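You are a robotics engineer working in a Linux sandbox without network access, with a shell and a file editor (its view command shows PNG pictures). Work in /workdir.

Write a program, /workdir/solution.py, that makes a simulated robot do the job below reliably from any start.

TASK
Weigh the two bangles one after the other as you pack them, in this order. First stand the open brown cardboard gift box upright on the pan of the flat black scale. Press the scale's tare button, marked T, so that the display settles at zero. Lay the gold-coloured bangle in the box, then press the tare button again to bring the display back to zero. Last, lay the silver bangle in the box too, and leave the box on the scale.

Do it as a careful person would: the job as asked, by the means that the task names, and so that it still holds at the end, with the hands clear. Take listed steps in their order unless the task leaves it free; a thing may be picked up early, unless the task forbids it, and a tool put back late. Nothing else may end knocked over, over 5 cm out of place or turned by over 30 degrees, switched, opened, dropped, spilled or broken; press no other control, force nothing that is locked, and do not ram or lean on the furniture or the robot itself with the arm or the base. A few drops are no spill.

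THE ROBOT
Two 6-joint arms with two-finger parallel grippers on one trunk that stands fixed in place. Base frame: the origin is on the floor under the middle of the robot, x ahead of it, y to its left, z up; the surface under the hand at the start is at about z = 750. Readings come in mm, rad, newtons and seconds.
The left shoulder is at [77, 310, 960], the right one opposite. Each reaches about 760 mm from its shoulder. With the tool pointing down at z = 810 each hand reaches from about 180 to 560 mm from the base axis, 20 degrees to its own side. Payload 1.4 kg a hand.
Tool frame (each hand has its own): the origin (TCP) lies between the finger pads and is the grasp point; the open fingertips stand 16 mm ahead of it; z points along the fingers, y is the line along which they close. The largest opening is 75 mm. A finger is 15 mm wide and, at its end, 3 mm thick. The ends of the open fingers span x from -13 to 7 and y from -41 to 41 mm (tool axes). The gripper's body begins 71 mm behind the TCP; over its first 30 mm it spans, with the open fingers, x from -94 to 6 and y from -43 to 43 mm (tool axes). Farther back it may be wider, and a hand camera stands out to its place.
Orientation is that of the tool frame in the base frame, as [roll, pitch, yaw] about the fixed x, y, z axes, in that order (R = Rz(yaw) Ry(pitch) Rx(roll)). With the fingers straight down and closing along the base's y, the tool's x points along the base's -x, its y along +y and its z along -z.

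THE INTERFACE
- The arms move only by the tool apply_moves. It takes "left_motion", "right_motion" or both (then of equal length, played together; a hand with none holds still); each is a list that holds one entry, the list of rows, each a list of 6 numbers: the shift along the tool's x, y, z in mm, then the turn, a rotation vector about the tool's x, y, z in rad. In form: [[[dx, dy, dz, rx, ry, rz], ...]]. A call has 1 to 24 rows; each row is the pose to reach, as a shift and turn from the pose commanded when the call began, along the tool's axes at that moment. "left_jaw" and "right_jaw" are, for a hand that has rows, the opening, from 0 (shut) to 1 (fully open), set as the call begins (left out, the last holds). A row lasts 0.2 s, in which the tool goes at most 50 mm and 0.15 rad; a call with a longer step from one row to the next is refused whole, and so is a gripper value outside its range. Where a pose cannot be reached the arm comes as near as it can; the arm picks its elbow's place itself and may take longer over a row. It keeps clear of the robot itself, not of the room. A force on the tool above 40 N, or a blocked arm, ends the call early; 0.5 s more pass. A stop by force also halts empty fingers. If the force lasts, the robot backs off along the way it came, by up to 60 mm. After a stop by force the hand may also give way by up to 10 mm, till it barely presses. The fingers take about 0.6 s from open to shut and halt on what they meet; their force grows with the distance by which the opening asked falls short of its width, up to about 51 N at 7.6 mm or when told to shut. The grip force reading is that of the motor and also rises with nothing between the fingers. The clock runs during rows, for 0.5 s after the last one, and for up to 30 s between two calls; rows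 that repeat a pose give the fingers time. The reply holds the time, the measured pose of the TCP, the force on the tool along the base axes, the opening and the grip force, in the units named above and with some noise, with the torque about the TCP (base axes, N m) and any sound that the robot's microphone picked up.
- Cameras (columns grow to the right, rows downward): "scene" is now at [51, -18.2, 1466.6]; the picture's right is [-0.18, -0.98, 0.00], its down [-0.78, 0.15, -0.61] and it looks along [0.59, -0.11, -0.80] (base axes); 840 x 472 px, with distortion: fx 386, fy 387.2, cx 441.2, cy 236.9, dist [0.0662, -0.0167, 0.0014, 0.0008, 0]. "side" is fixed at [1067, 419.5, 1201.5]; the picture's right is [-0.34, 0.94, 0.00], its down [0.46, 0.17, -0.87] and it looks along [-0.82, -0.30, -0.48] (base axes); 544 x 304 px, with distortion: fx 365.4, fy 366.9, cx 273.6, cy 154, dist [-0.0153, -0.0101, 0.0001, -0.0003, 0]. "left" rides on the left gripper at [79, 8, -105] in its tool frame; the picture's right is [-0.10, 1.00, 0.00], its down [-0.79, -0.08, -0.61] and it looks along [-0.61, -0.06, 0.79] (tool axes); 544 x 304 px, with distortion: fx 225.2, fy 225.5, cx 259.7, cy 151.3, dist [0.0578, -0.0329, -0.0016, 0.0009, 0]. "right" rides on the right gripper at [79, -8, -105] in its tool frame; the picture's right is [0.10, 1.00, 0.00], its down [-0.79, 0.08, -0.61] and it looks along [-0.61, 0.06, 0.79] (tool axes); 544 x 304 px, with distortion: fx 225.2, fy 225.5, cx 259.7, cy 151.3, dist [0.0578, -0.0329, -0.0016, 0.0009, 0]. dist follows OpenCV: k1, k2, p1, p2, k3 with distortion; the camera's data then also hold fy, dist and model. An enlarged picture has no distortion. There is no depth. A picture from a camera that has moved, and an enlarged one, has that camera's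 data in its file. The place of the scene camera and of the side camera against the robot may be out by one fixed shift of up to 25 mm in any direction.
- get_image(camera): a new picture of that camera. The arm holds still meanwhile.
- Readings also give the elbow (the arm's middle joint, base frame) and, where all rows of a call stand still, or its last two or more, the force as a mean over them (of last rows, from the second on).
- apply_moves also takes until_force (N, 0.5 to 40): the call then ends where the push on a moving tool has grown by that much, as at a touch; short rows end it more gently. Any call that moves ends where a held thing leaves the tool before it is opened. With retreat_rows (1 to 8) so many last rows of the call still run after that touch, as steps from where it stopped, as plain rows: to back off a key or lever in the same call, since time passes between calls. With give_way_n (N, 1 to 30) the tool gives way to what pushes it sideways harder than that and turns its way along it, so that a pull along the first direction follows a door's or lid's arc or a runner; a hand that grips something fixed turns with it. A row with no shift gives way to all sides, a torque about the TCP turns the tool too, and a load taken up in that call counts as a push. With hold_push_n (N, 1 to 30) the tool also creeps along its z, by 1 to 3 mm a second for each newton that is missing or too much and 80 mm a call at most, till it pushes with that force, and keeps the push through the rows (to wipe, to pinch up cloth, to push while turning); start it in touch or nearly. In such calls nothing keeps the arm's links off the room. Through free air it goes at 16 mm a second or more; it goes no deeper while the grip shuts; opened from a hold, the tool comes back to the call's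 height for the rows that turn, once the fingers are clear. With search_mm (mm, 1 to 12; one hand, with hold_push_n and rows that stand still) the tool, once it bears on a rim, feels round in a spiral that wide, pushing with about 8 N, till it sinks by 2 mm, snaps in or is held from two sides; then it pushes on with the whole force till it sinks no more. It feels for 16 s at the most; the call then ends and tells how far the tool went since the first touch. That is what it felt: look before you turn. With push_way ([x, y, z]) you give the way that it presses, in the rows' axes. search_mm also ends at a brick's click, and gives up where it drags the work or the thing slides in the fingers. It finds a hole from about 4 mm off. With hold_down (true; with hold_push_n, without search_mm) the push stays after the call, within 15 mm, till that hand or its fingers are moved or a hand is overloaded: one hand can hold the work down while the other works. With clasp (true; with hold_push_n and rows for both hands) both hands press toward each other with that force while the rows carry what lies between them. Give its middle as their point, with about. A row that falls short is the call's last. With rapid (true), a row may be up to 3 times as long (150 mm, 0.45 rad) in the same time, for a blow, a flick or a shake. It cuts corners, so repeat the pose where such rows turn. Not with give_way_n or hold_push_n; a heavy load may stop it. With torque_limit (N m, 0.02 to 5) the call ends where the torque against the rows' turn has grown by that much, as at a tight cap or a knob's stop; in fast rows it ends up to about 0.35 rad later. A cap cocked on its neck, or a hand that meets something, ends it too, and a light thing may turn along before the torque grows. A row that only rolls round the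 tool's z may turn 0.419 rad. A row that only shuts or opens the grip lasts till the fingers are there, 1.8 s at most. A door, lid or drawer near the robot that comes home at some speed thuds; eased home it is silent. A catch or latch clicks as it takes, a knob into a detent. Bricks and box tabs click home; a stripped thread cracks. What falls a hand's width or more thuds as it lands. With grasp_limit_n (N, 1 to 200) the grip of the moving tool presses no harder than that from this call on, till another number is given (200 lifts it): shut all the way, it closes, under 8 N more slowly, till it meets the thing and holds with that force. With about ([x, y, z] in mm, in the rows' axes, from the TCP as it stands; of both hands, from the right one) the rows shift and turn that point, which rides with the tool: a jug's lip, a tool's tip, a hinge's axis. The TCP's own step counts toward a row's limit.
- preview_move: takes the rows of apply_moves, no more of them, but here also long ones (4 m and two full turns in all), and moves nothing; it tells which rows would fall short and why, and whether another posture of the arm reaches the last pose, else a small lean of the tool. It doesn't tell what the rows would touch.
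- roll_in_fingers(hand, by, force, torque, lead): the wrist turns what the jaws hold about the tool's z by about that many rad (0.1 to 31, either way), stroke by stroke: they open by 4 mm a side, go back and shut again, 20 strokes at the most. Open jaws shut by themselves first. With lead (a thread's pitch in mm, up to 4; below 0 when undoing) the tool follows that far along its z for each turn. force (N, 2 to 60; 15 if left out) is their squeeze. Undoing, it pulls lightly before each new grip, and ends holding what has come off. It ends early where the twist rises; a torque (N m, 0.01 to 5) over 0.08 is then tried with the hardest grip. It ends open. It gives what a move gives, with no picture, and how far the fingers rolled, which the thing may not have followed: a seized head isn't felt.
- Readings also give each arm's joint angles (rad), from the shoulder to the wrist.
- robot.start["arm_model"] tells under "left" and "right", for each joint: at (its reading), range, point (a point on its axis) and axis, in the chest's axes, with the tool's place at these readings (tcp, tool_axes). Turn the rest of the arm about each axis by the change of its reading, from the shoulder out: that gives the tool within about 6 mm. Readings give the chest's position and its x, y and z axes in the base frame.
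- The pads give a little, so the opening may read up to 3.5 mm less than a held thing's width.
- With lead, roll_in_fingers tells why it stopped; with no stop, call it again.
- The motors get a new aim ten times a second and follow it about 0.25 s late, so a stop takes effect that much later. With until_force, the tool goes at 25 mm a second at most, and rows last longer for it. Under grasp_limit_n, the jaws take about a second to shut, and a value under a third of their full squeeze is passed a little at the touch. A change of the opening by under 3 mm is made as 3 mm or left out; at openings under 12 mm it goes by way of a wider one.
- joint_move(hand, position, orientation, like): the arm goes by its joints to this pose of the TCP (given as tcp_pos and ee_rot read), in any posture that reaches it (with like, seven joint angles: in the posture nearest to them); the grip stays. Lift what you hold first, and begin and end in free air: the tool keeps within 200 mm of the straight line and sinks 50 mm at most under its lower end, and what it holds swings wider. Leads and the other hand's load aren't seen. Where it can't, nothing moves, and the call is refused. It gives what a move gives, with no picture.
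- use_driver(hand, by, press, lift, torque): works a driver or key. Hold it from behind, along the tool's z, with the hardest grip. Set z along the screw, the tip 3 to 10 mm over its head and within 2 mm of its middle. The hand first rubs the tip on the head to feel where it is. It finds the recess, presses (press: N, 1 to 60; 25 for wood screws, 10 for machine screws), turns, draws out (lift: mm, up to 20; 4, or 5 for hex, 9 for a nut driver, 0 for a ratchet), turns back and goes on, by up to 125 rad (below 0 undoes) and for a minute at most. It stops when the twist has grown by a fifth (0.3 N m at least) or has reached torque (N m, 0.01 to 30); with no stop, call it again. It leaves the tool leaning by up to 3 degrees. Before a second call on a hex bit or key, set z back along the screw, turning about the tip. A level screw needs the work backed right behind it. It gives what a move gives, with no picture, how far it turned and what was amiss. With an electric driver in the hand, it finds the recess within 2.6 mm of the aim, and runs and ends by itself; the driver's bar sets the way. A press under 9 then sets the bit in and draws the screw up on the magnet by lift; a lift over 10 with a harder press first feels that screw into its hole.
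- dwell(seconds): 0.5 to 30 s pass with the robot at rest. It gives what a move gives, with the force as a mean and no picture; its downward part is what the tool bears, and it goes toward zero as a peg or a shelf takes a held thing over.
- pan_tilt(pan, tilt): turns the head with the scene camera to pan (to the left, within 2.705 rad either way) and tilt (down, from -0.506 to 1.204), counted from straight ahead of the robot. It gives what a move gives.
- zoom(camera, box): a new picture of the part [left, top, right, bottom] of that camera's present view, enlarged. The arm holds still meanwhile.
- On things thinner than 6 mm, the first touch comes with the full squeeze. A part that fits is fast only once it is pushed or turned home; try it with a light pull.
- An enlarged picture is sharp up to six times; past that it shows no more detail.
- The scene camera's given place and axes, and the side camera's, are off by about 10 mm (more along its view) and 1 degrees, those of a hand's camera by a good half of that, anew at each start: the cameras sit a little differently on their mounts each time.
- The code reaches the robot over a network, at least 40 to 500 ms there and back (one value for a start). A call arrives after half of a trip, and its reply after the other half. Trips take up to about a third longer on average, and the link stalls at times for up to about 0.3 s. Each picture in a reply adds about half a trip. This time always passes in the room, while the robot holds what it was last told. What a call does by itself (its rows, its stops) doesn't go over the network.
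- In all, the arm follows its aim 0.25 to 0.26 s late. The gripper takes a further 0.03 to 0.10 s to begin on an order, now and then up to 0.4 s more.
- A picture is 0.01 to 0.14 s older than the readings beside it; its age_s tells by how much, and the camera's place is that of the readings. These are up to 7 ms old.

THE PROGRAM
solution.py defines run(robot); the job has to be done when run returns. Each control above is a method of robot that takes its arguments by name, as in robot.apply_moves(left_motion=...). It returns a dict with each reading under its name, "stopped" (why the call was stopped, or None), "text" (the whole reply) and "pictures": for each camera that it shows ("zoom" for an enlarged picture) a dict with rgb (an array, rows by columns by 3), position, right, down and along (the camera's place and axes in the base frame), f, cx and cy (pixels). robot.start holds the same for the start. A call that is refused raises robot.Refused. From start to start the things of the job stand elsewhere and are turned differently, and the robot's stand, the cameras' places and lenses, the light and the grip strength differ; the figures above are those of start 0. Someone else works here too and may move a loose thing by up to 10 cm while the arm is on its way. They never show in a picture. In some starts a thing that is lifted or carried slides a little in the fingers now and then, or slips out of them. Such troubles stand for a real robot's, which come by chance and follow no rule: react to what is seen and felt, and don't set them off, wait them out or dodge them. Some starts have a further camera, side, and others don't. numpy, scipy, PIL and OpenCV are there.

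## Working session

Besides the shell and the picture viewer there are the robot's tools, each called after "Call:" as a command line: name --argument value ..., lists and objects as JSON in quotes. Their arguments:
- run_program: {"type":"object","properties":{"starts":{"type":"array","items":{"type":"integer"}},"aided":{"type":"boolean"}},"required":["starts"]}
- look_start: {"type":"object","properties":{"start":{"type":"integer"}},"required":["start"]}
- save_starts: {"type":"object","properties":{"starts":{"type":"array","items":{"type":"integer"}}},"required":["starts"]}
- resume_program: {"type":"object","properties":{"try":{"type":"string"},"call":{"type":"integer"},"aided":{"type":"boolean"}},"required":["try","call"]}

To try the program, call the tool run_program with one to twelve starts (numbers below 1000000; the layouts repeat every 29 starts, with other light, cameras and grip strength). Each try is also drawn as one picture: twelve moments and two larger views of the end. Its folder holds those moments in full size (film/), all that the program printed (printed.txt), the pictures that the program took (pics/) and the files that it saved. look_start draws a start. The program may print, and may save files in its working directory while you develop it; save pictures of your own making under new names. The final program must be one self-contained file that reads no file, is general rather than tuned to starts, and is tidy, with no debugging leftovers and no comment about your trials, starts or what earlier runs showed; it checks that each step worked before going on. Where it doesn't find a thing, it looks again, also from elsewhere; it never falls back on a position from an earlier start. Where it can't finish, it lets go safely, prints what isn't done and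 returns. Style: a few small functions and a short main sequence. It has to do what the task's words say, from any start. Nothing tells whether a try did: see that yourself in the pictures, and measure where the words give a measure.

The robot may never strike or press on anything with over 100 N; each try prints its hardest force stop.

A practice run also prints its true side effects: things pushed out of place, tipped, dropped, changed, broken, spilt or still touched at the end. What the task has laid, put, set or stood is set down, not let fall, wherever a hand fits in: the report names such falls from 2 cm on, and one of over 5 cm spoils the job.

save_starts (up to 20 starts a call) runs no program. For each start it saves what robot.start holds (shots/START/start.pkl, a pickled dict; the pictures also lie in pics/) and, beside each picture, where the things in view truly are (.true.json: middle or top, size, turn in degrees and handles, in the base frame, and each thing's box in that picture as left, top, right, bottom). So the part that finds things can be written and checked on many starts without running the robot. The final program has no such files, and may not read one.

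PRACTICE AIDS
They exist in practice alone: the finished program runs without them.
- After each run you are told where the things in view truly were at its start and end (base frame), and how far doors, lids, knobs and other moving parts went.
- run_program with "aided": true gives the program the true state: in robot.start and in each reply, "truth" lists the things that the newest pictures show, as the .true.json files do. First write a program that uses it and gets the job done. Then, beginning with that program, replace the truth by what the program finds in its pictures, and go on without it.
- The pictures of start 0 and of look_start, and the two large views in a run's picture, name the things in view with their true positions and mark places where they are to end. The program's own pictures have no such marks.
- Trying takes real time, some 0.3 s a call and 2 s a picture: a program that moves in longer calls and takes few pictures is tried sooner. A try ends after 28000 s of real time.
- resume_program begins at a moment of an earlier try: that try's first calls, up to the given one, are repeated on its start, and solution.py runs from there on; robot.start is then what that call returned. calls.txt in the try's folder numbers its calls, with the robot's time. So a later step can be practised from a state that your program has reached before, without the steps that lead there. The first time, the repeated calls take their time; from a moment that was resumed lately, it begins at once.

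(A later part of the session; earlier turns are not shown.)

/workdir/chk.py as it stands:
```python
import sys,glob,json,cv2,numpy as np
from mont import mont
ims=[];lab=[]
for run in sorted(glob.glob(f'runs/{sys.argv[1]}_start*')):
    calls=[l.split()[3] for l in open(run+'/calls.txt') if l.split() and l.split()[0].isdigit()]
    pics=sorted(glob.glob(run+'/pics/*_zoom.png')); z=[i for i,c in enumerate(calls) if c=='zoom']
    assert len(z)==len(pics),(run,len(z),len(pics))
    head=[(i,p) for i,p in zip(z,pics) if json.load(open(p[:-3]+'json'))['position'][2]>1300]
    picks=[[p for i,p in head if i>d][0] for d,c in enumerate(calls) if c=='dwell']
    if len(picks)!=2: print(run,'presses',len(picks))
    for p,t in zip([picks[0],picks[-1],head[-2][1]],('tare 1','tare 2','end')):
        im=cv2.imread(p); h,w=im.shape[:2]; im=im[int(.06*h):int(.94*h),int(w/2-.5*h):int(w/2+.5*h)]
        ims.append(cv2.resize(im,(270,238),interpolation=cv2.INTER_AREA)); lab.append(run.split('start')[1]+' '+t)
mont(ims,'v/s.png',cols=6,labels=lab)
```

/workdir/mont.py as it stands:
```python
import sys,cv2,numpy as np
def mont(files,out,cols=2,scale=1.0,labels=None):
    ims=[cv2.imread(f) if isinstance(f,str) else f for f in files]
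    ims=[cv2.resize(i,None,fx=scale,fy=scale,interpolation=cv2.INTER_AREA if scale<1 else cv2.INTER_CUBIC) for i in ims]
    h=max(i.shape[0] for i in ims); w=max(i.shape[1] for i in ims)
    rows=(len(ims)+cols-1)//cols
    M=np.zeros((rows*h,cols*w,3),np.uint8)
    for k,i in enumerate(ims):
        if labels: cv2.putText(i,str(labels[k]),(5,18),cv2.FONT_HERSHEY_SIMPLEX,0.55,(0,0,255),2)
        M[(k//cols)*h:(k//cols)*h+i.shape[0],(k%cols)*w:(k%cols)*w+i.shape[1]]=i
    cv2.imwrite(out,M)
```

Call:
run_program --starts '[261,262,263,264,265,266,267,268,269,270,271,272]'

```text
start 261: the program ran to its end; ended at 310 s after 169 calls; force stops 0; side effects: none; picture: runs/046_start261/film.png
truly, at the start (base frame, mm): gift box middle [696.0, 194.0, 764.0], turned -31.0 degrees; kitchen scale pan top [550.0, -55.0, 768.0], turned -135.0 degrees; kitchen scale tare button middle [438.0, -21.0, 769.0], slid to -0.0 (shut 0.0, open 2.0); brass bangle middle [393.0, -107.0, 752.0], turned -142.0 degrees; gift box top [696.0, 194.0, 751.0], turned -31.0 degrees; silver bangle middle [400.0, -262.0, 752.0], turned -135.0 degrees; kitchen scale middle [537.0, -42.0, 759.0], turned -135.0 degrees; pliers middle [595.0, -294.0, 758.0], turned -65.0 degrees; teaspoon middle [488.0, -417.0, 757.0], turned -50.0 degrees; ruler middle [580.0, -410.0, 751.0], turned -43.0 degrees
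truly, at the end (base frame, mm): gift box middle [547.0, -59.0, 782.0], turned -30.0 degrees; kitchen scale pan top [550.0, -55.0, 768.0], turned -135.0 degrees; kitchen scale tare button middle [438.0, -21.0, 769.0], slid to -0.0 (shut 0.0, open 2.0); brass bangle middle [554.0, -59.0, 772.0], turned -150.0 degrees; gift box top [547.0, -59.0, 769.0], turned -30.0 degrees; silver bangle middle [548.0, -59.0, 777.0], turned -119.0 degrees
truly, parts that move: kitchen scale tare button slides from 0 (shut) to 2 (open) mm: -0 at the start, -0 to 0.9 on the way, -0 at the end; bead organiser lid turns from 0 (shut) to 110 (open) degrees: -0 at the start, -0 to -0 on the way, -0 at the end; 4 mm gold ring lid turns from 0 (shut) to 105 (open) degrees: -0 at the start, -0 to -0 on the way, -0 at the end; middle second bead cabinet drawer slides from 0 (shut) to 125 (open) mm: 0 at the start, 0 to 0 on the way, 0 at the end; top second bead cabinet drawer slides from 0 (shut) to 125 (open) mm: 0 at the start, 0 to 0 on the way, 0 at the end; bottom second bead cabinet drawer slides from 0 (shut) to 125 (open) mm: 0 at the start, 0 to 0 on the way, 0 at the end
Done: both bangles are weighed and lie in the box on the scale.

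start 262: the program ran to its end; ended at 269 s after 162 calls; force stops 0; side effects: none; picture: runs/046_start262/film.png
truly, at the start (base frame, mm): gift box middle [722.0, 319.0, 764.0], turned 10.0 degrees; kitchen scale pan top [515.0, 51.0, 768.0], turned -135.0 degrees; kitchen scale tare button middle [402.0, 86.0, 769.0], slid to -0.0 (shut 0.0, open 2.0); brass bangle middle [243.0, -64.0, 752.0], turned -52.0 degrees; gift box top [722.0, 319.0, 751.0], turned 10.0 degrees; silver bangle middle [401.0, -121.0, 752.0], turned -136.0 degrees; pliers middle [559.0, -188.0, 758.0], turned -65.0 degrees; kitchen scale middle [502.0, 64.0, 759.0], turned -135.0 degrees; teaspoon middle [453.0, -311.0, 757.0], turned -50.0 degrees; ruler middle [544.0, -304.0, 751.0], turned -43.0 degrees
truly, at the end (base frame, mm): gift box middle [511.0, 56.0, 782.0], turned 16.0 degrees; kitchen scale pan top [515.0, 51.0, 768.0], turned -135.0 degrees; kitchen scale tare button middle [402.0, 86.0, 769.0], slid to -0.0 (shut 0.0, open 2.0); brass bangle middle [511.0, 52.0, 772.0], turned 30.0 degrees; gift box top [511.0, 56.0, 769.0], turned 16.0 degrees; silver bangle middle [516.0, 52.0, 777.0], turned -111.0 degrees
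truly, parts that move: kitchen scale tare button slides from 0 (shut) to 2 (open) mm: -0 at the start, -0 to 1.1 on the way, -0 at the end; bead organiser lid turns from 0 (shut) to 110 (open) degrees: -0 at the start, -0 to -0 on the way, -0 at the end; 4 mm gold ring lid turns from 0 (shut) to 105 (open) degrees: -0 at the start, -0 to -0 on the way, -0 at the end; 4 mm silver ring lid turns from 0 (shut) to 105 (open) degrees: -0 at the start, -0 to -0 on the way, -0 at the end
Done: both bangles are weighed and lie in the box on the scale.

start 263: the program ran to its end; ended at 239 s after 169 calls; force stops 0; side effects: none; picture: runs/046_start263/film.png
truly, at the start (base frame, mm): gift box middle [607.0, 229.0, 764.0], turned -38.0 degrees; kitchen scale pan top [550.0, 16.0, 768.0], turned -135.0 degrees; kitchen scale tare button middle [438.0, 50.0, 769.0], slid to -0.0 (shut 0.0, open 2.0); brass bangle middle [426.0, -76.0, 752.0], turned -82.0 degrees; gift box top [607.0, 229.0, 751.0], turned -38.0 degrees; silver bangle middle [404.0, -207.0, 752.0], turned -36.0 degrees; kitchen scale middle [537.0, 28.0, 759.0], turned -135.0 degrees; pliers middle [595.0, -223.0, 758.0], turned -65.0 degrees; teaspoon middle [488.0, -346.0, 757.0], turned -50.0 degrees; ruler middle [580.0, -339.0, 751.0], turned -43.0 degrees
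truly, at the end (base frame, mm): gift box middle [536.0, 15.0, 782.0], turned -96.0 degrees; kitchen scale pan top [550.0, 16.0, 768.0], turned -135.0 degrees; kitchen scale tare button middle [438.0, 50.0, 769.0], slid to -0.0 (shut 0.0, open 2.0); brass bangle middle [541.0, 13.0, 772.0], turned -69.0 degrees; gift box top [536.0, 15.0, 769.0], turned -96.0 degrees; silver bangle middle [539.0, 16.0, 777.0], turned -39.0 degrees
truly, parts that move: kitchen scale tare button slides from 0 (shut) to 2 (open) mm: -0 at the start, -0 to 2 on the way, -0 at the end; bead organiser lid turns from 0 (shut) to 110 (open) degrees: -0 at the start, -0 to -0 on the way, -0 at the end
Done: both bangles are weighed and lie in the box on the scale.

start 264: the program ran to its end; ended at 270 s after 156 calls; force stops 0; side effects: none; picture: runs/046_start264/film.png
truly, at the start (base frame, mm): gift box middle [696.0, 113.0, 764.0], turned -175.0 degrees; kitchen scale pan top [550.0, -55.0, 768.0], turned -135.0 degrees; kitchen scale tare button middle [438.0, -21.0, 769.0], slid to -0.0 (shut 0.0, open 2.0); brass bangle middle [337.0, -274.0, 752.0], turned 79.0 degrees; gift box top [696.0, 113.0, 751.0], turned -175.0 degrees; silver bangle middle [438.0, -212.0, 752.0], turned 122.0 degrees; pliers middle [595.0, -294.0, 758.0], turned -65.0 degrees; kitchen scale middle [537.0, -42.0, 759.0], turned -135.0 degrees; teaspoon middle [488.0, -417.0, 757.0], turned -50.0 degrees; ruler middle [580.0, -410.0, 751.0], turned -43.0 degrees
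truly, at the end (base frame, mm): gift box middle [544.0, -56.0, 782.0], turned 171.0 degrees; kitchen scale pan top [550.0, -55.0, 768.0], turned -135.0 degrees; kitchen scale tare button middle [438.0, -21.0, 769.0], slid to -0.0 (shut 0.0, open 2.0); brass bangle middle [547.0, -54.0, 772.0], turned 80.0 degrees; gift box top [544.0, -56.0, 769.0], turned 171.0 degrees; silver bangle middle [546.0, -57.0, 777.0], turned 117.0 degrees
truly, parts that move: kitchen scale tare button slides from 0 (shut) to 2 (open) mm: -0 at the start, -0 to 1.4 on the way, -0 at the end; bead organiser lid turns from 0 (shut) to 110 (open) degrees: -0 at the start, -0 to -0 on the way, -0 at the end
Done: both bangles are weighed and lie in the box on the scale.

start 265: the program ran to its end; ended at 347 s after 212 calls; force stops 0; side effects: none; picture: runs/046_start265/film.png
truly, at the start (base frame, mm): gift box middle [707.0, 149.0, 764.0], turned -166.0 degrees; kitchen scale pan top [550.0, 16.0, 768.0], turned -135.0 degrees; kitchen scale tare button middle [438.0, 50.0, 769.0], slid to -0.0 (shut 0.0, open 2.0); brass bangle middle [355.0, -45.0, 752.0], turned -111.0 degrees; gift box top [707.0, 149.0, 751.0], turned -166.0 degrees; silver bangle middle [362.0, -212.0, 752.0], turned -21.0 degrees; kitchen scale middle [537.0, 28.0, 759.0], turned -135.0 degrees; pliers middle [595.0, -223.0, 758.0], turned -65.0 degrees; teaspoon middle [488.0, -346.0, 757.0], turned -50.0 degrees; ruler middle [580.0, -339.0, 751.0], turned -43.0 degrees
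truly, at the end (base frame, mm): gift box middle [543.0, 21.0, 782.0], turned -162.0 degrees; kitchen scale pan top [550.0, 16.0, 768.0], turned -135.0 degrees; kitchen scale tare button middle [438.0, 50.0, 769.0], slid to -0.0 (shut 0.0, open 2.0); brass bangle middle [551.0, 17.0, 772.0], turned -101.0 degrees; gift box top [543.0, 21.0, 769.0], turned -162.0 degrees; silver bangle middle [544.0, 21.0, 777.0], turned -19.0 degrees
truly, parts that move: kitchen scale tare button slides from 0 (shut) to 2 (open) mm: -0 at the start, -0 to 1.8 on the way, -0 at the end; bead organiser lid turns from 0 (shut) to 110 (open) degrees: -0 at the start, -0 to -0 on the way, -0 at the end; top right bead cabinet drawer slides from 0 (shut) to 125 (open) mm: 0 at the start, 0 to 0 on the way, 0 at the end; bottom right bead cabinet drawer slides from 0 (shut) to 125 (open) mm: 0 at the start, 0 to 0 on the way, 0 at the end; top third bead cabinet drawer slides from 0 (shut) to 125 (open) mm: 0 at the start, 0 to 0 on the way, 0 at the end; middle third bead cabinet drawer slides from 0 (shut) to 125 (open) mm: 0 at the start, 0 to 0 on the way, 0 at the end; bottom third bead cabinet drawer slides from 0 (shut) to 125 (open) mm: 0 at the start, 0 to 0 on the way, 0 at the end; top second bead cabinet drawer slides from 0 (shut) to 125 (open) mm: 0 at the start, 0 to 0 on the way, 0 at the end
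Setback: the box has been moved
Done: both bangles are weighed and lie in the box on the scale.

start 266: the program ran to its end; ended at 298 s after 159 calls; force stops 0; side effects: none; picture: runs/046_start266/film.png
truly, at the start (base frame, mm): gift box middle [612.0, 165.0, 764.0], turned -43.0 degrees; kitchen scale pan top [585.0, -20.0, 768.0], turned -135.0 degrees; kitchen scale tare button middle [473.0, 15.0, 769.0], slid to -0.0 (shut 0.0, open 2.0); brass bangle middle [360.0, -234.0, 752.0], turned 126.0 degrees; gift box top [612.0, 165.0, 751.0], turned -43.0 degrees; silver bangle middle [453.0, -117.0, 752.0], turned 17.0 degrees; kitchen scale middle [573.0, -7.0, 759.0], turned -135.0 degrees; pliers middle [630.0, -259.0, 758.0], turned -65.0 degrees; teaspoon middle [523.0, -382.0, 757.0], turned -50.0 degrees; ruler middle [615.0, -375.0, 751.0], turned -43.0 degrees
truly, at the end (base frame, mm): gift box middle [574.0, -25.0, 782.0], turned -13.0 degrees; kitchen scale pan top [585.0, -20.0, 768.0], turned -135.0 degrees; kitchen scale tare button middle [473.0, 15.0, 769.0], slid to -0.0 (shut 0.0, open 2.0); brass bangle middle [583.0, -18.0, 772.0], turned 120.0 degrees; gift box top [574.0, -25.0, 769.0], turned -13.0 degrees; silver bangle middle [575.0, -23.0, 777.0], turned 2.0 degrees
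truly, parts that move: kitchen scale tare button slides from 0 (shut) to 2 (open) mm: -0 at the start, -0 to 1.4 on the way, -0 at the end; bead organiser lid turns from 0 (shut) to 110 (open) degrees: -0 at the start, -0 to -0 on the way, -0 at the end; top right bead cabinet drawer slides from 0 (shut) to 125 (open) mm: 0 at the start, 0 to 0 on the way, 0 at the end; middle right bead cabinet drawer slides from 0 (shut) to 125 (open) mm: 0 at the start, 0 to 0 on the way, 0 at the end
Done: both bangles are weighed and lie in the box on the scale.

start 267: the program ran to its end; ended at 291 s after 162 calls; force stops 0; side effects: none; picture: runs/046_start267/film.png
truly, at the start (base frame, mm): gift box middle [607.0, 215.0, 764.0], turned -144.0 degrees; kitchen scale pan top [479.0, -55.0, 768.0], turned -135.0 degrees; kitchen scale tare button middle [367.0, -21.0, 769.0], slid to -0.0 (shut 0.0, open 2.0); brass bangle middle [338.0, -124.0, 752.0], turned 49.0 degrees; gift box top [607.0, 215.0, 751.0], turned -144.0 degrees; silver bangle middle [339.0, -269.0, 752.0], turned -160.0 degrees; pliers middle [524.0, -294.0, 758.0], turned -65.0 degrees; teaspoon middle [417.0, -417.0, 757.0], turned -50.0 degrees; ruler middle [509.0, -410.0, 751.0], turned -43.0 degrees; kitchen scale middle [467.0, -42.0, 759.0], turned -135.0 degrees
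truly, at the end (base frame, mm): gift box middle [471.0, -59.0, 782.0], turned -139.0 degrees; kitchen scale pan top [479.0, -55.0, 768.0], turned -135.0 degrees; kitchen scale tare button middle [367.0, -21.0, 769.0], slid to -0.0 (shut 0.0, open 2.0); brass bangle middle [471.0, -55.0, 772.0], turned 53.0 degrees; gift box top [471.0, -59.0, 769.0], turned -139.0 degrees; silver bangle middle [470.0, -59.0, 777.0], turned -155.0 degrees
truly, parts that move: kitchen scale tare button slides from 0 (shut) to 2 (open) mm: -0 at the start, -0 to 1.8 on the way, -0 at the end; bead organiser lid turns from 0 (shut) to 110 (open) degrees: -0 at the start, -0 to -0 on the way, -0 at the end
Done: both bangles are weighed and lie in the box on the scale.

start 268: the program ran to its end; ended at 266 s after 163 calls; force stops 0; side effects: none; picture: runs/046_start268/film.png
truly, at the start (base frame, mm): gift box middle [649.0, 51.0, 764.0], turned -34.0 degrees; kitchen scale pan top [479.0, -55.0, 768.0], turned -135.0 degrees; kitchen scale tare button middle [367.0, -21.0, 769.0], slid to -0.0 (shut 0.0, open 2.0); brass bangle middle [240.0, -233.0, 752.0], turned -72.0 degrees; gift box top [649.0, 51.0, 751.0], turned -34.0 degrees; silver bangle middle [349.0, -122.0, 752.0], turned -46.0 degrees; kitchen scale middle [467.0, -42.0, 759.0], turned -135.0 degrees; pliers middle [524.0, -294.0, 758.0], turned -65.0 degrees; teaspoon middle [417.0, -417.0, 757.0], turned -50.0 degrees; ruler middle [509.0, -410.0, 751.0], turned -43.0 degrees
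truly, at the end (base frame, mm): gift box middle [476.0, -53.0, 782.0], turned -35.0 degrees; kitchen scale pan top [479.0, -55.0, 768.0], turned -135.0 degrees; kitchen scale tare button middle [367.0, -21.0, 769.0], slid to -0.0 (shut 0.0, open 2.0); brass bangle middle [474.0, -49.0, 772.0], turned -150.0 degrees; gift box top [476.0, -53.0, 769.0], turned -35.0 degrees; silver bangle middle [480.0, -51.0, 777.0], turned -48.0 degrees
truly, parts that move: kitchen scale tare button slides from 0 (shut) to 2 (open) mm: -0 at the start, -0 to 2 on the way, -0 at the end; bead organiser lid turns from 0 (shut) to 110 (open) degrees: -0 at the start, -0 to -0 on the way, -0 at the end; 4 mm gold ring lid turns from 0 (shut) to 105 (open) degrees: -0 at the start, -0 to -0 on the way, -0 at the end; top right bead cabinet drawer slides from 0 (shut) to 125 (open) mm: 0 at the start, 0 to 0 on the way, 0 at the end; middle right bead cabinet drawer slides from 0 (shut) to 125 (open) mm: 0 at the start, 0 to 0 on the way, 0 at the end
Done: both bangles are weighed and lie in the box on the scale.

start 269: the program ran to its end; ended at 272 s after 166 calls; force stops 0; side effects: none; picture: runs/046_start269/film.png
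truly, at the start (base frame, mm): gift box middle [619.0, 139.0, 764.0], turned 92.0 degrees; kitchen scale pan top [550.0, -55.0, 768.0], turned -135.0 degrees; kitchen scale tare button middle [438.0, -21.0, 769.0], slid to -0.0 (shut 0.0, open 2.0); brass bangle middle [365.0, -286.0, 752.0], turned -97.0 degrees; gift box top [619.0, 139.0, 751.0], turned 92.0 degrees; silver bangle middle [325.0, -170.0, 752.0], turned -58.0 degrees; kitchen scale middle [537.0, -42.0, 759.0], turned -135.0 degrees; pliers middle [595.0, -294.0, 758.0], turned -65.0 degrees; teaspoon middle [488.0, -417.0, 757.0], turned -50.0 degrees; ruler middle [580.0, -410.0, 751.0], turned -43.0 degrees
truly, at the end (base frame, mm): gift box middle [545.0, -62.0, 782.0], turned 75.0 degrees; kitchen scale pan top [550.0, -55.0, 768.0], turned -135.0 degrees; kitchen scale tare button middle [438.0, -21.0, 769.0], slid to -0.0 (shut 0.0, open 2.0); brass bangle middle [548.0, -57.0, 772.0], turned -90.0 degrees; gift box top [545.0, -62.0, 769.0], turned 75.0 degrees; silver bangle middle [546.0, -62.0, 777.0], turned -58.0 degrees
truly, parts that move: kitchen scale tare button slides from 0 (shut) to 2 (open) mm: -0 at the start, -0 to 1.7 on the way, -0 at the end; bead organiser lid turns from 0 (shut) to 110 (open) degrees: -0 at the start, -0 to -0 on the way, -0 at the end
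Done: both bangles are weighed and lie in the box on the scale.

start 270: the program ran to its end; ended at 352 s after 166 calls; force stops 0; side effects: none; picture: runs/046_start270/film.png
truly, at the start (base frame, mm): gift box middle [699.0, 139.0, 764.0], turned 166.0 degrees; kitchen scale pan top [550.0, -55.0, 768.0], turned -135.0 degrees; kitchen scale tare button middle [438.0, -21.0, 769.0], slid to -0.0 (shut 0.0, open 2.0); brass bangle middle [361.0, -195.0, 752.0], turned 135.0 degrees; gift box top [699.0, 139.0, 751.0], turned 166.0 degrees; silver bangle middle [454.0, -231.0, 752.0], turned 44.0 degrees; kitchen scale middle [537.0, -42.0, 759.0], turned -135.0 degrees; pliers middle [595.0, -294.0, 758.0], turned -65.0 degrees; teaspoon middle [488.0, -417.0, 757.0], turned -50.0 degrees; ruler middle [580.0, -410.0, 751.0], turned -43.0 degrees
truly, at the end (base frame, mm): gift box middle [548.0, -58.0, 782.0], turned 73.0 degrees; kitchen scale pan top [550.0, -55.0, 768.0], turned -135.0 degrees; kitchen scale tare button middle [438.0, -21.0, 769.0], slid to -0.0 (shut 0.0, open 2.0); brass bangle middle [551.0, -54.0, 772.0], turned 138.0 degrees; gift box top [548.0, -58.0, 769.0], turned 73.0 degrees; silver bangle middle [559.0, -54.0, 777.0], turned 58.0 degrees
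truly, parts that move: kitchen scale tare button slides from 0 (shut) to 2 (open) mm: -0 at the start, -0 to 1.8 on the way, -0 at the end; bead organiser lid turns from 0 (shut) to 110 (open) degrees: -0 at the start, -0 to -0 on the way, -0 at the end; top right bead cabinet drawer slides from 0 (shut) to 125 (open) mm: 0 at the start, 0 to 0 on the way, 0 at the end; middle right bead cabinet drawer slides from 0 (shut) to 125 (open) mm: 0 at the start, 0 to 0 on the way, 0 at the end; top third bead cabinet drawer slides from 0 (shut) to 125 (open) mm: 0 at the start, 0 to 0 on the way, 0 at the end; middle third bead cabinet drawer slides from 0 (shut) to 125 (open) mm: 0 at the start, 0 to 0 on the way, 0 at the end; top second bead cabinet drawer slides from 0 (shut) to 125 (open) mm: 0 at the start, 0 to 0 on the way, 0 at the end; middle second bead cabinet drawer slides from 0 (shut) to 125 (open) mm: 0 at the start, 0 to 0 on the way, 0 at the end
Done: both bangles are weighed and lie in the box on the scale.

start 271: the program ran to its end; ended at 298 s after 167 calls; force stops 0; side effects: none; picture: runs/046_start271/film.png
truly, at the start (base frame, mm): gift box middle [639.0, 291.0, 764.0], turned -130.0 degrees; kitchen scale pan top [479.0, 16.0, 768.0], turned -135.0 degrees; kitchen scale tare button middle [367.0, 50.0, 769.0], slid to -0.0 (shut 0.0, open 2.0); brass bangle middle [247.0, -81.0, 752.0], turned 100.0 degrees; gift box top [639.0, 291.0, 751.0], turned -130.0 degrees; silver bangle middle [300.0, -247.0, 752.0], turned -165.0 degrees; pliers middle [524.0, -223.0, 758.0], turned -65.0 degrees; teaspoon middle [417.0, -346.0, 757.0], turned -50.0 degrees; kitchen scale middle [467.0, 28.0, 759.0], turned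 -135.0 degrees; ruler middle [509.0, -339.0, 751.0], turned -43.0 degrees; sorting dish middle [693.0, -396.0, 766.0], turned -135.0 degrees; 10 mm pink pearl bead middle [766.0, -205.0, 759.0], turned -133.0 degrees; bead organiser lid middle [773.0, -231.0, 777.0], turned to -0.0 degrees (shut 0.0, open 110.0)
truly, at the end (base frame, mm): gift box middle [479.0, 12.0, 782.0], turned -97.0 degrees; kitchen scale pan top [479.0, 16.0, 768.0], turned -135.0 degrees; kitchen scale tare button middle [367.0, 50.0, 769.0], slid to -0.0 (shut 0.0, open 2.0); brass bangle middle [483.0, 9.0, 772.0], turned -132.0 degrees; gift box top [479.0, 12.0, 769.0], turned -97.0 degrees; silver bangle middle [484.0, 16.0, 777.0], turned -161.0 degrees
truly, parts that move: kitchen scale tare button slides from 0 (shut) to 2 (open) mm: -0 at the start, -0 to 1.3 on the way, -0 at the end; bead organiser lid turns from 0 (shut) to 110 (open) degrees: -0 at the start, -0 to -0 on the way, -0 at the end; top right bead cabinet drawer slides from 0 (shut) to 125 (open) mm: 0 at the start, 0 to 0 on the way, 0 at the end; middle right bead cabinet drawer slides from 0 (shut) to 125 (open) mm: 0 at the start, 0 to 0 on the way, 0 at the end; top third bead cabinet drawer slides from 0 (shut) to 125 (open) mm: 0 at the start, 0 to 0 on the way, 0 at the end; middle third bead cabinet drawer slides from 0 (shut) to 125 (open) mm: 0 at the start, 0 to 0 on the way, 0 at the end; top second bead cabinet drawer slides from 0 (shut) to 125 (open) mm: 0 at the start, 0 to 0 on the way, 0 at the end; middle second bead cabinet drawer slides from 0 (shut) to 125 (open) mm: 0 at the start, 0 to 0 on the way, 0 at the end
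Done: both bangles are weighed and lie in the box on the scale.

start 272: the program ran to its end; ended at 260 s after 170 calls; force stops 0; side effects: none; picture: runs/046_start272/film.png
truly, at the start (base frame, mm): gift box middle [561.0, 141.0, 764.0], turned -19.0 degrees; kitchen scale pan top [479.0, -55.0, 768.0], turned -135.0 degrees; kitchen scale tare button middle [367.0, -21.0, 769.0], slid to -0.0 (shut 0.0, open 2.0); brass bangle middle [257.0, -180.0, 752.0], turned 65.0 degrees; gift box top [561.0, 141.0, 751.0], turned -19.0 degrees; silver bangle middle [301.0, -318.0, 752.0], turned -50.0 degrees; pliers middle [524.0, -294.0, 758.0], turned -65.0 degrees; teaspoon middle [417.0, -417.0, 757.0], turned -50.0 degrees; ruler middle [509.0, -410.0, 751.0], turned -43.0 degrees; kitchen scale middle [467.0, -42.0, 759.0], turned -135.0 degrees
truly, at the end (base frame, mm): gift box middle [478.0, -57.0, 782.0], turned -29.0 degrees; kitchen scale pan top [479.0, -55.0, 768.0], turned -135.0 degrees; kitchen scale tare button middle [367.0, -21.0, 769.0], slid to -0.0 (shut 0.0, open 2.0); brass bangle middle [471.0, -61.0, 772.0], turned 87.0 degrees; gift box top [478.0, -57.0, 769.0], turned -29.0 degrees; silver bangle middle [483.0, -55.0, 776.0], turned -17.0 degrees
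truly, parts that move: kitchen scale tare button slides from 0 (shut) to 2 (open) mm: -0 at the start, -0 to 1.5 on the way, -0 at the end; bead organiser lid turns from 0 (shut) to 110 (open) degrees: -0 at the start, -0 to -0 on the way, -0 at the end; middle third bead cabinet drawer slides from 0 (shut) to 125 (open) mm: 0 at the start, 0 to 0 on the way, 0 at the end; middle second bead cabinet drawer slides from 0 (shut) to 125 (open) mm: 0 at the start, 0 to 0 on the way, 0 at the end; top second bead cabinet drawer slides from 0 (shut) to 125 (open) mm: 0 at the start, 0 to 0 on the way, 0 at the end; bottom third bead cabinet drawer slides from 0 (shut) to 125 (open) mm: 0 at the start, 0 to 0 on the way, 0 at the end; bottom right bead cabinet drawer slides from 0 (shut) to 125 (open) mm: 0 at the start, 0 to 0 on the way, 0 at the end; middle left bead cabinet drawer slides from 0 (shut) to 125 (open) mm: 0 at the start, 0 to 0 on the way, 0 at the end
Done: both bangles are weighed and lie in the box on the scale.
```

```bash
cd /workdir && python3 chk.py 046
```

```text
(no output)
```

View /workdir/v/s.png

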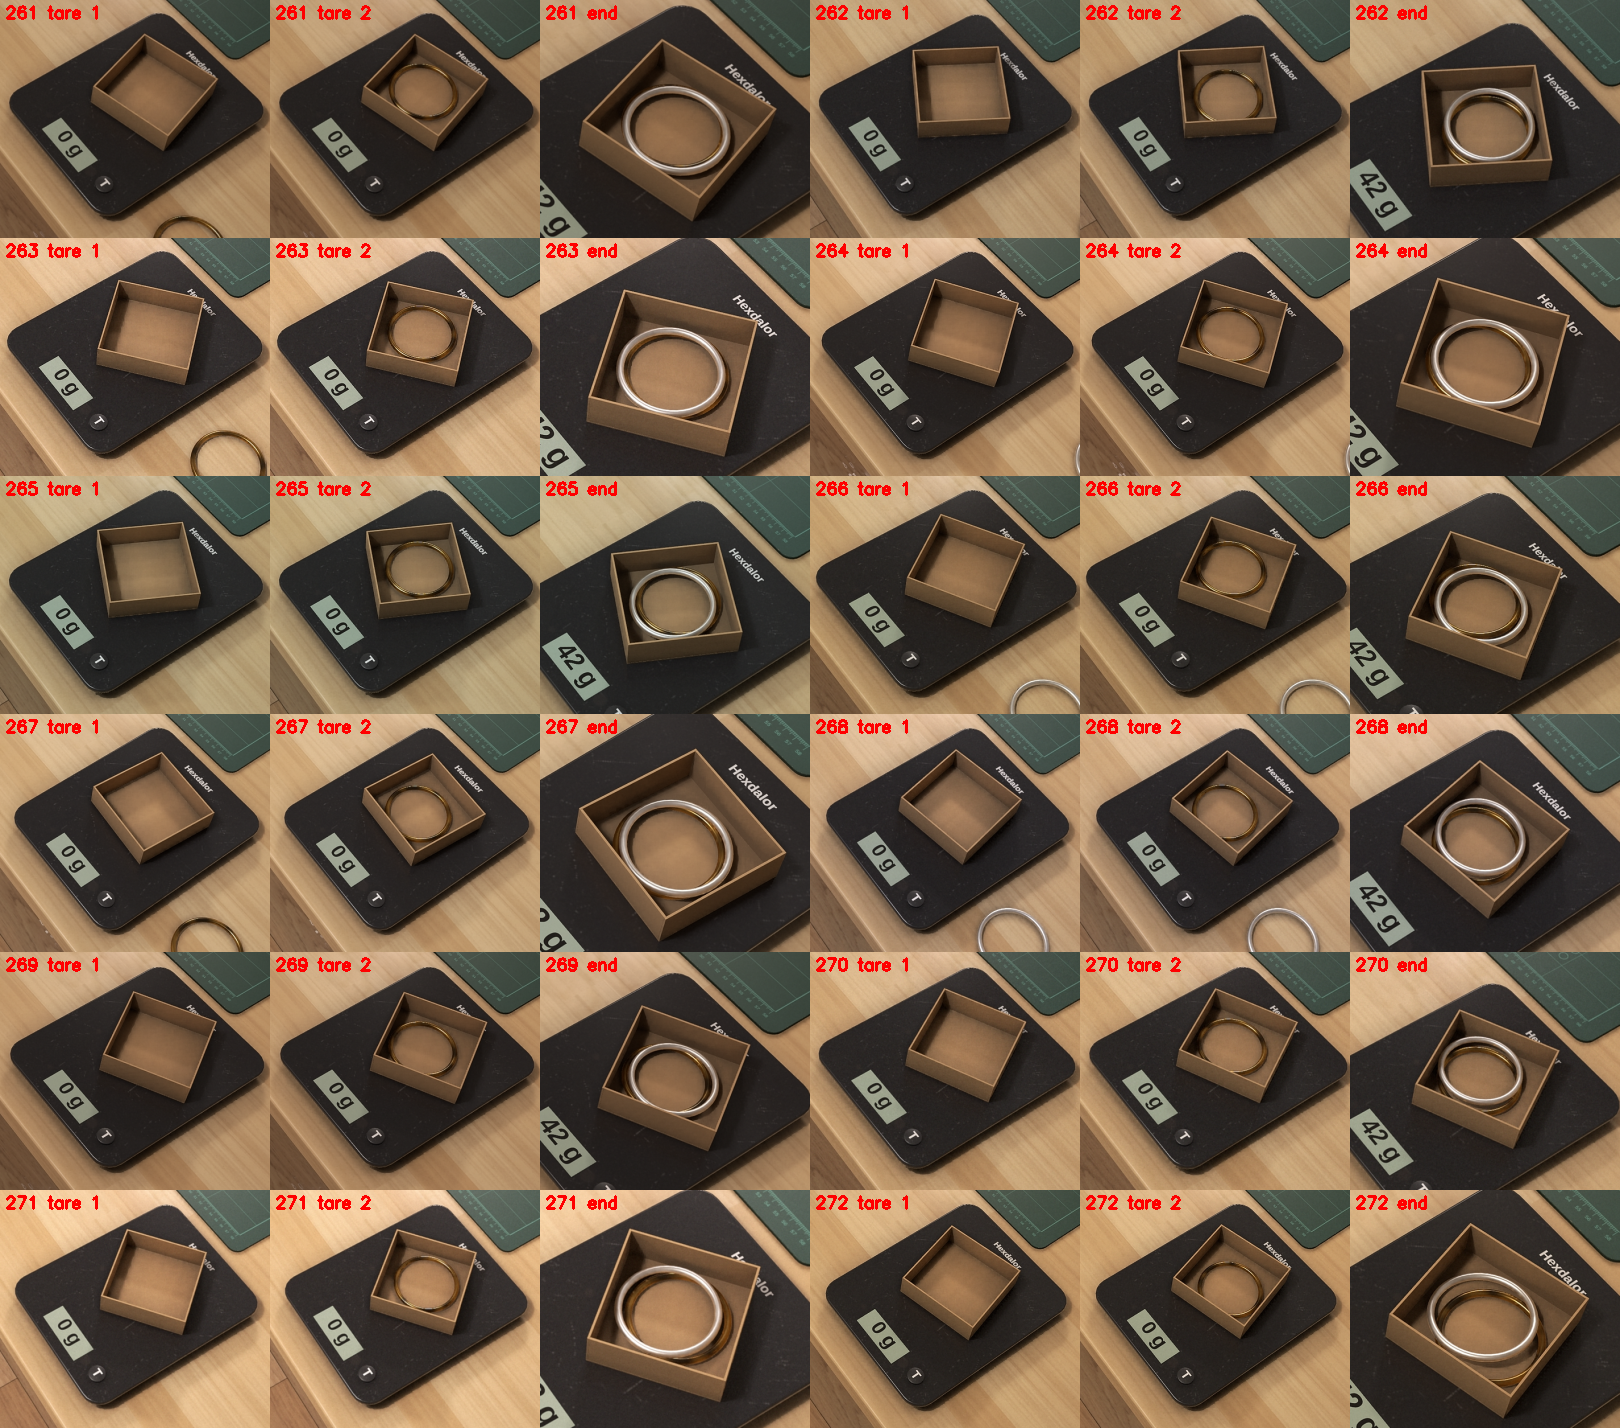

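```bash
cd /workdir && sed -i 's/head\[-2\]\[1\]/head[-3][1]/' chk.py && cat zs.py && awk '{print $1,$2,$4}' runs/046_start265/calls.txt | tr '\n' ';' | cut -c1-3500
```

```text
import glob,json,cv2,sys
from mont import mont
run='runs/'+sys.argv[1]; a,b=int(sys.argv[2]),int(sys.argv[3])
calls=[l.split()[3] for l in open(run+'/calls.txt') if l.split() and l.split()[0].isdigit()]
pics=sorted(glob.glob(run+'/pics/*_zoom.png')); z=[i+1 for i,c in enumerate(calls) if c=='zoom']
S=[(i,p) for i,p in zip(z,pics) if a<=i<=b]
mont([cv2.resize(cv2.imread(p),(544,304)) for i,p in S],'v/s.png',cols=3,labels=[i for i,p in S])
1 5.5 apply_moves;2 6.5 apply_moves;3 12.2 apply_moves;4 13.3 apply_moves;5 13.4 zoom;6 13.8 zoom;7 15.5 pan_tilt;8 15.7 zoom;9 18.6 zoom;10 18.9 zoom;11 20.5 zoom;12 22.5 zoom;13 23.3 zoom;14 24.4 zoom;15 25.4 zoom;16 25.7 zoom;17 26.0 zoom;18 34.6 apply_moves;19 37.3 apply_moves;20 37.5 zoom;21 37.9 zoom;22 41.2 apply_moves;23 41.4 zoom;24 45.8 apply_moves;25 45.9 zoom;26 49.3 apply_moves;27 51.2 apply_moves;28 52.5 apply_moves;29 52.7 zoom;30 56.4 apply_moves;31 56.6 zoom;32 57.1 zoom;33 58.3 apply_moves;34 59.2 apply_moves;35 60.1 apply_moves;36 61.0 apply_moves;37 62.2 apply_moves;38 63.9 apply_moves;39 65.8 apply_moves;40 66.8 apply_moves;41 72.4 apply_moves;42 75.2 apply_moves;43 75.4 zoom;44 75.7 zoom;45 76.0 zoom;46 76.3 zoom;47 82.0 apply_moves;48 84.3 apply_moves;49 84.5 zoom;50 86.3 apply_moves;51 86.5 zoom;52 89.3 apply_moves;53 89.5 zoom;54 91.2 zoom;55 94.3 apply_moves;56 99.8 apply_moves;57 102.5 apply_moves;58 102.7 zoom;59 104.0 zoom;60 112.1 apply_moves;61 115.3 apply_moves;62 115.5 zoom;63 118.3 apply_moves;64 118.5 zoom;65 121.4 apply_moves;66 121.6 zoom;67 124.6 apply_moves;68 124.8 zoom;69 128.1 apply_moves;70 130.1 apply_moves;71 131.3 apply_moves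;72 131.5 zoom;73 133.4 apply_moves;74 133.6 zoom;75 134.2 zoom;76 136.5 apply_moves;77 136.7 zoom;78 137.2 zoom;79 139.7 apply_moves;80 140.6 apply_moves;81 141.4 apply_moves;82 142.3 apply_moves;83 143.4 apply_moves;84 145.1 apply_moves;85 147.0 apply_moves;86 148.1 apply_moves;87 153.7 apply_moves;88 156.8 apply_moves;89 157.0 zoom;90 157.3 zoom;91 163.0 apply_moves;92 166.7 apply_moves;93 166.8 zoom;94 168.6 apply_moves;95 168.7 zoom;96 170.4 apply_moves;97 170.6 zoom;98 172.1 zoom;99 174.9 apply_moves;100 175.8 apply_moves;101 176.7 apply_moves;102 177.7 apply_moves;103 179.5 apply_moves;104 181.6 dwell;105 181.8 zoom;106 182.1 zoom;107 183.1 apply_moves;108 188.6 apply_moves;109 192.3 apply_moves;110 192.5 zoom;111 192.8 zoom;112 193.1 zoom;113 193.4 zoom;114 193.7 zoom;115 194.0 zoom;116 195.5 zoom;117 201.6 apply_moves;118 207.1 apply_moves;119 209.2 apply_moves;120 209.3 zoom;121 213.5 apply_moves;122 213.7 zoom;123 216.3 apply_moves;124 216.6 zoom;125 217.8 apply_moves;126 218.6 apply_moves;127 219.5 apply_moves;128 220.7 apply_moves;129 222.6 apply_moves;130 223.8 apply_moves;131 224.0 zoom;132 227.8 apply_moves;133 227.9 zoom;134 228.7 zoom;135 232.4 apply_moves;136 233.3 apply_moves;137 234.2 apply_moves;138 235.3 apply_moves;139 236.3 apply_moves;140 238.0 apply_moves;141 239.9 apply_moves;142 241.1 apply_moves;143 241.2 zoom;144 246.9 apply_moves;145 252.4 apply_moves;146 253.8 apply_moves;147 254.0 zoom;148 254.3 zoom;149 254.6 zoom;150 256.1 zoom;151 256.4 zoom;152 256.7 zoom;153 263.7 apply_moves;154 266.0 apply_moves;155 266.2 zoom;156 267.9 apply_moves;157 268.1 zoom;158 269.8 apply_moves;159 270.0 zoom;160 271.5 zoom;161 274.4 apply_moves;162 275.2 apply_moves;163 276.2 apply_moves;164 277.9 apply_moves;165 280.1 dwell;166 280.2 zoom;167 280.5 zoom;168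 281.7 apply_moves;169 287.2 apply_moves;170 290.1 apply_moves;171 290.2 zoom;172 290.5 zoom;173 290.8 zoom;174 291.1 zoom;175 291.4 zoom;176 291.7 zoom;177 293.1 zoom;178 294.6 zoom;179 300.8 apply_moves;180 304.5 apply_moves;181 304.7 zoom;182 308.8 apply_moves;183 308.9 zoom;184 311.1 apply_moves;185 311.3 zoom;186 312.5 apply_moves;187 313.4 apply_moves;188 314.3 apply_moves;189 315.2 apply_moves;190 317.6 apply_moves;191 318.9 apply_moves;192 319.1 zoom;193 324.0 apply_moves;194 324.2 zoom;195 324.
```

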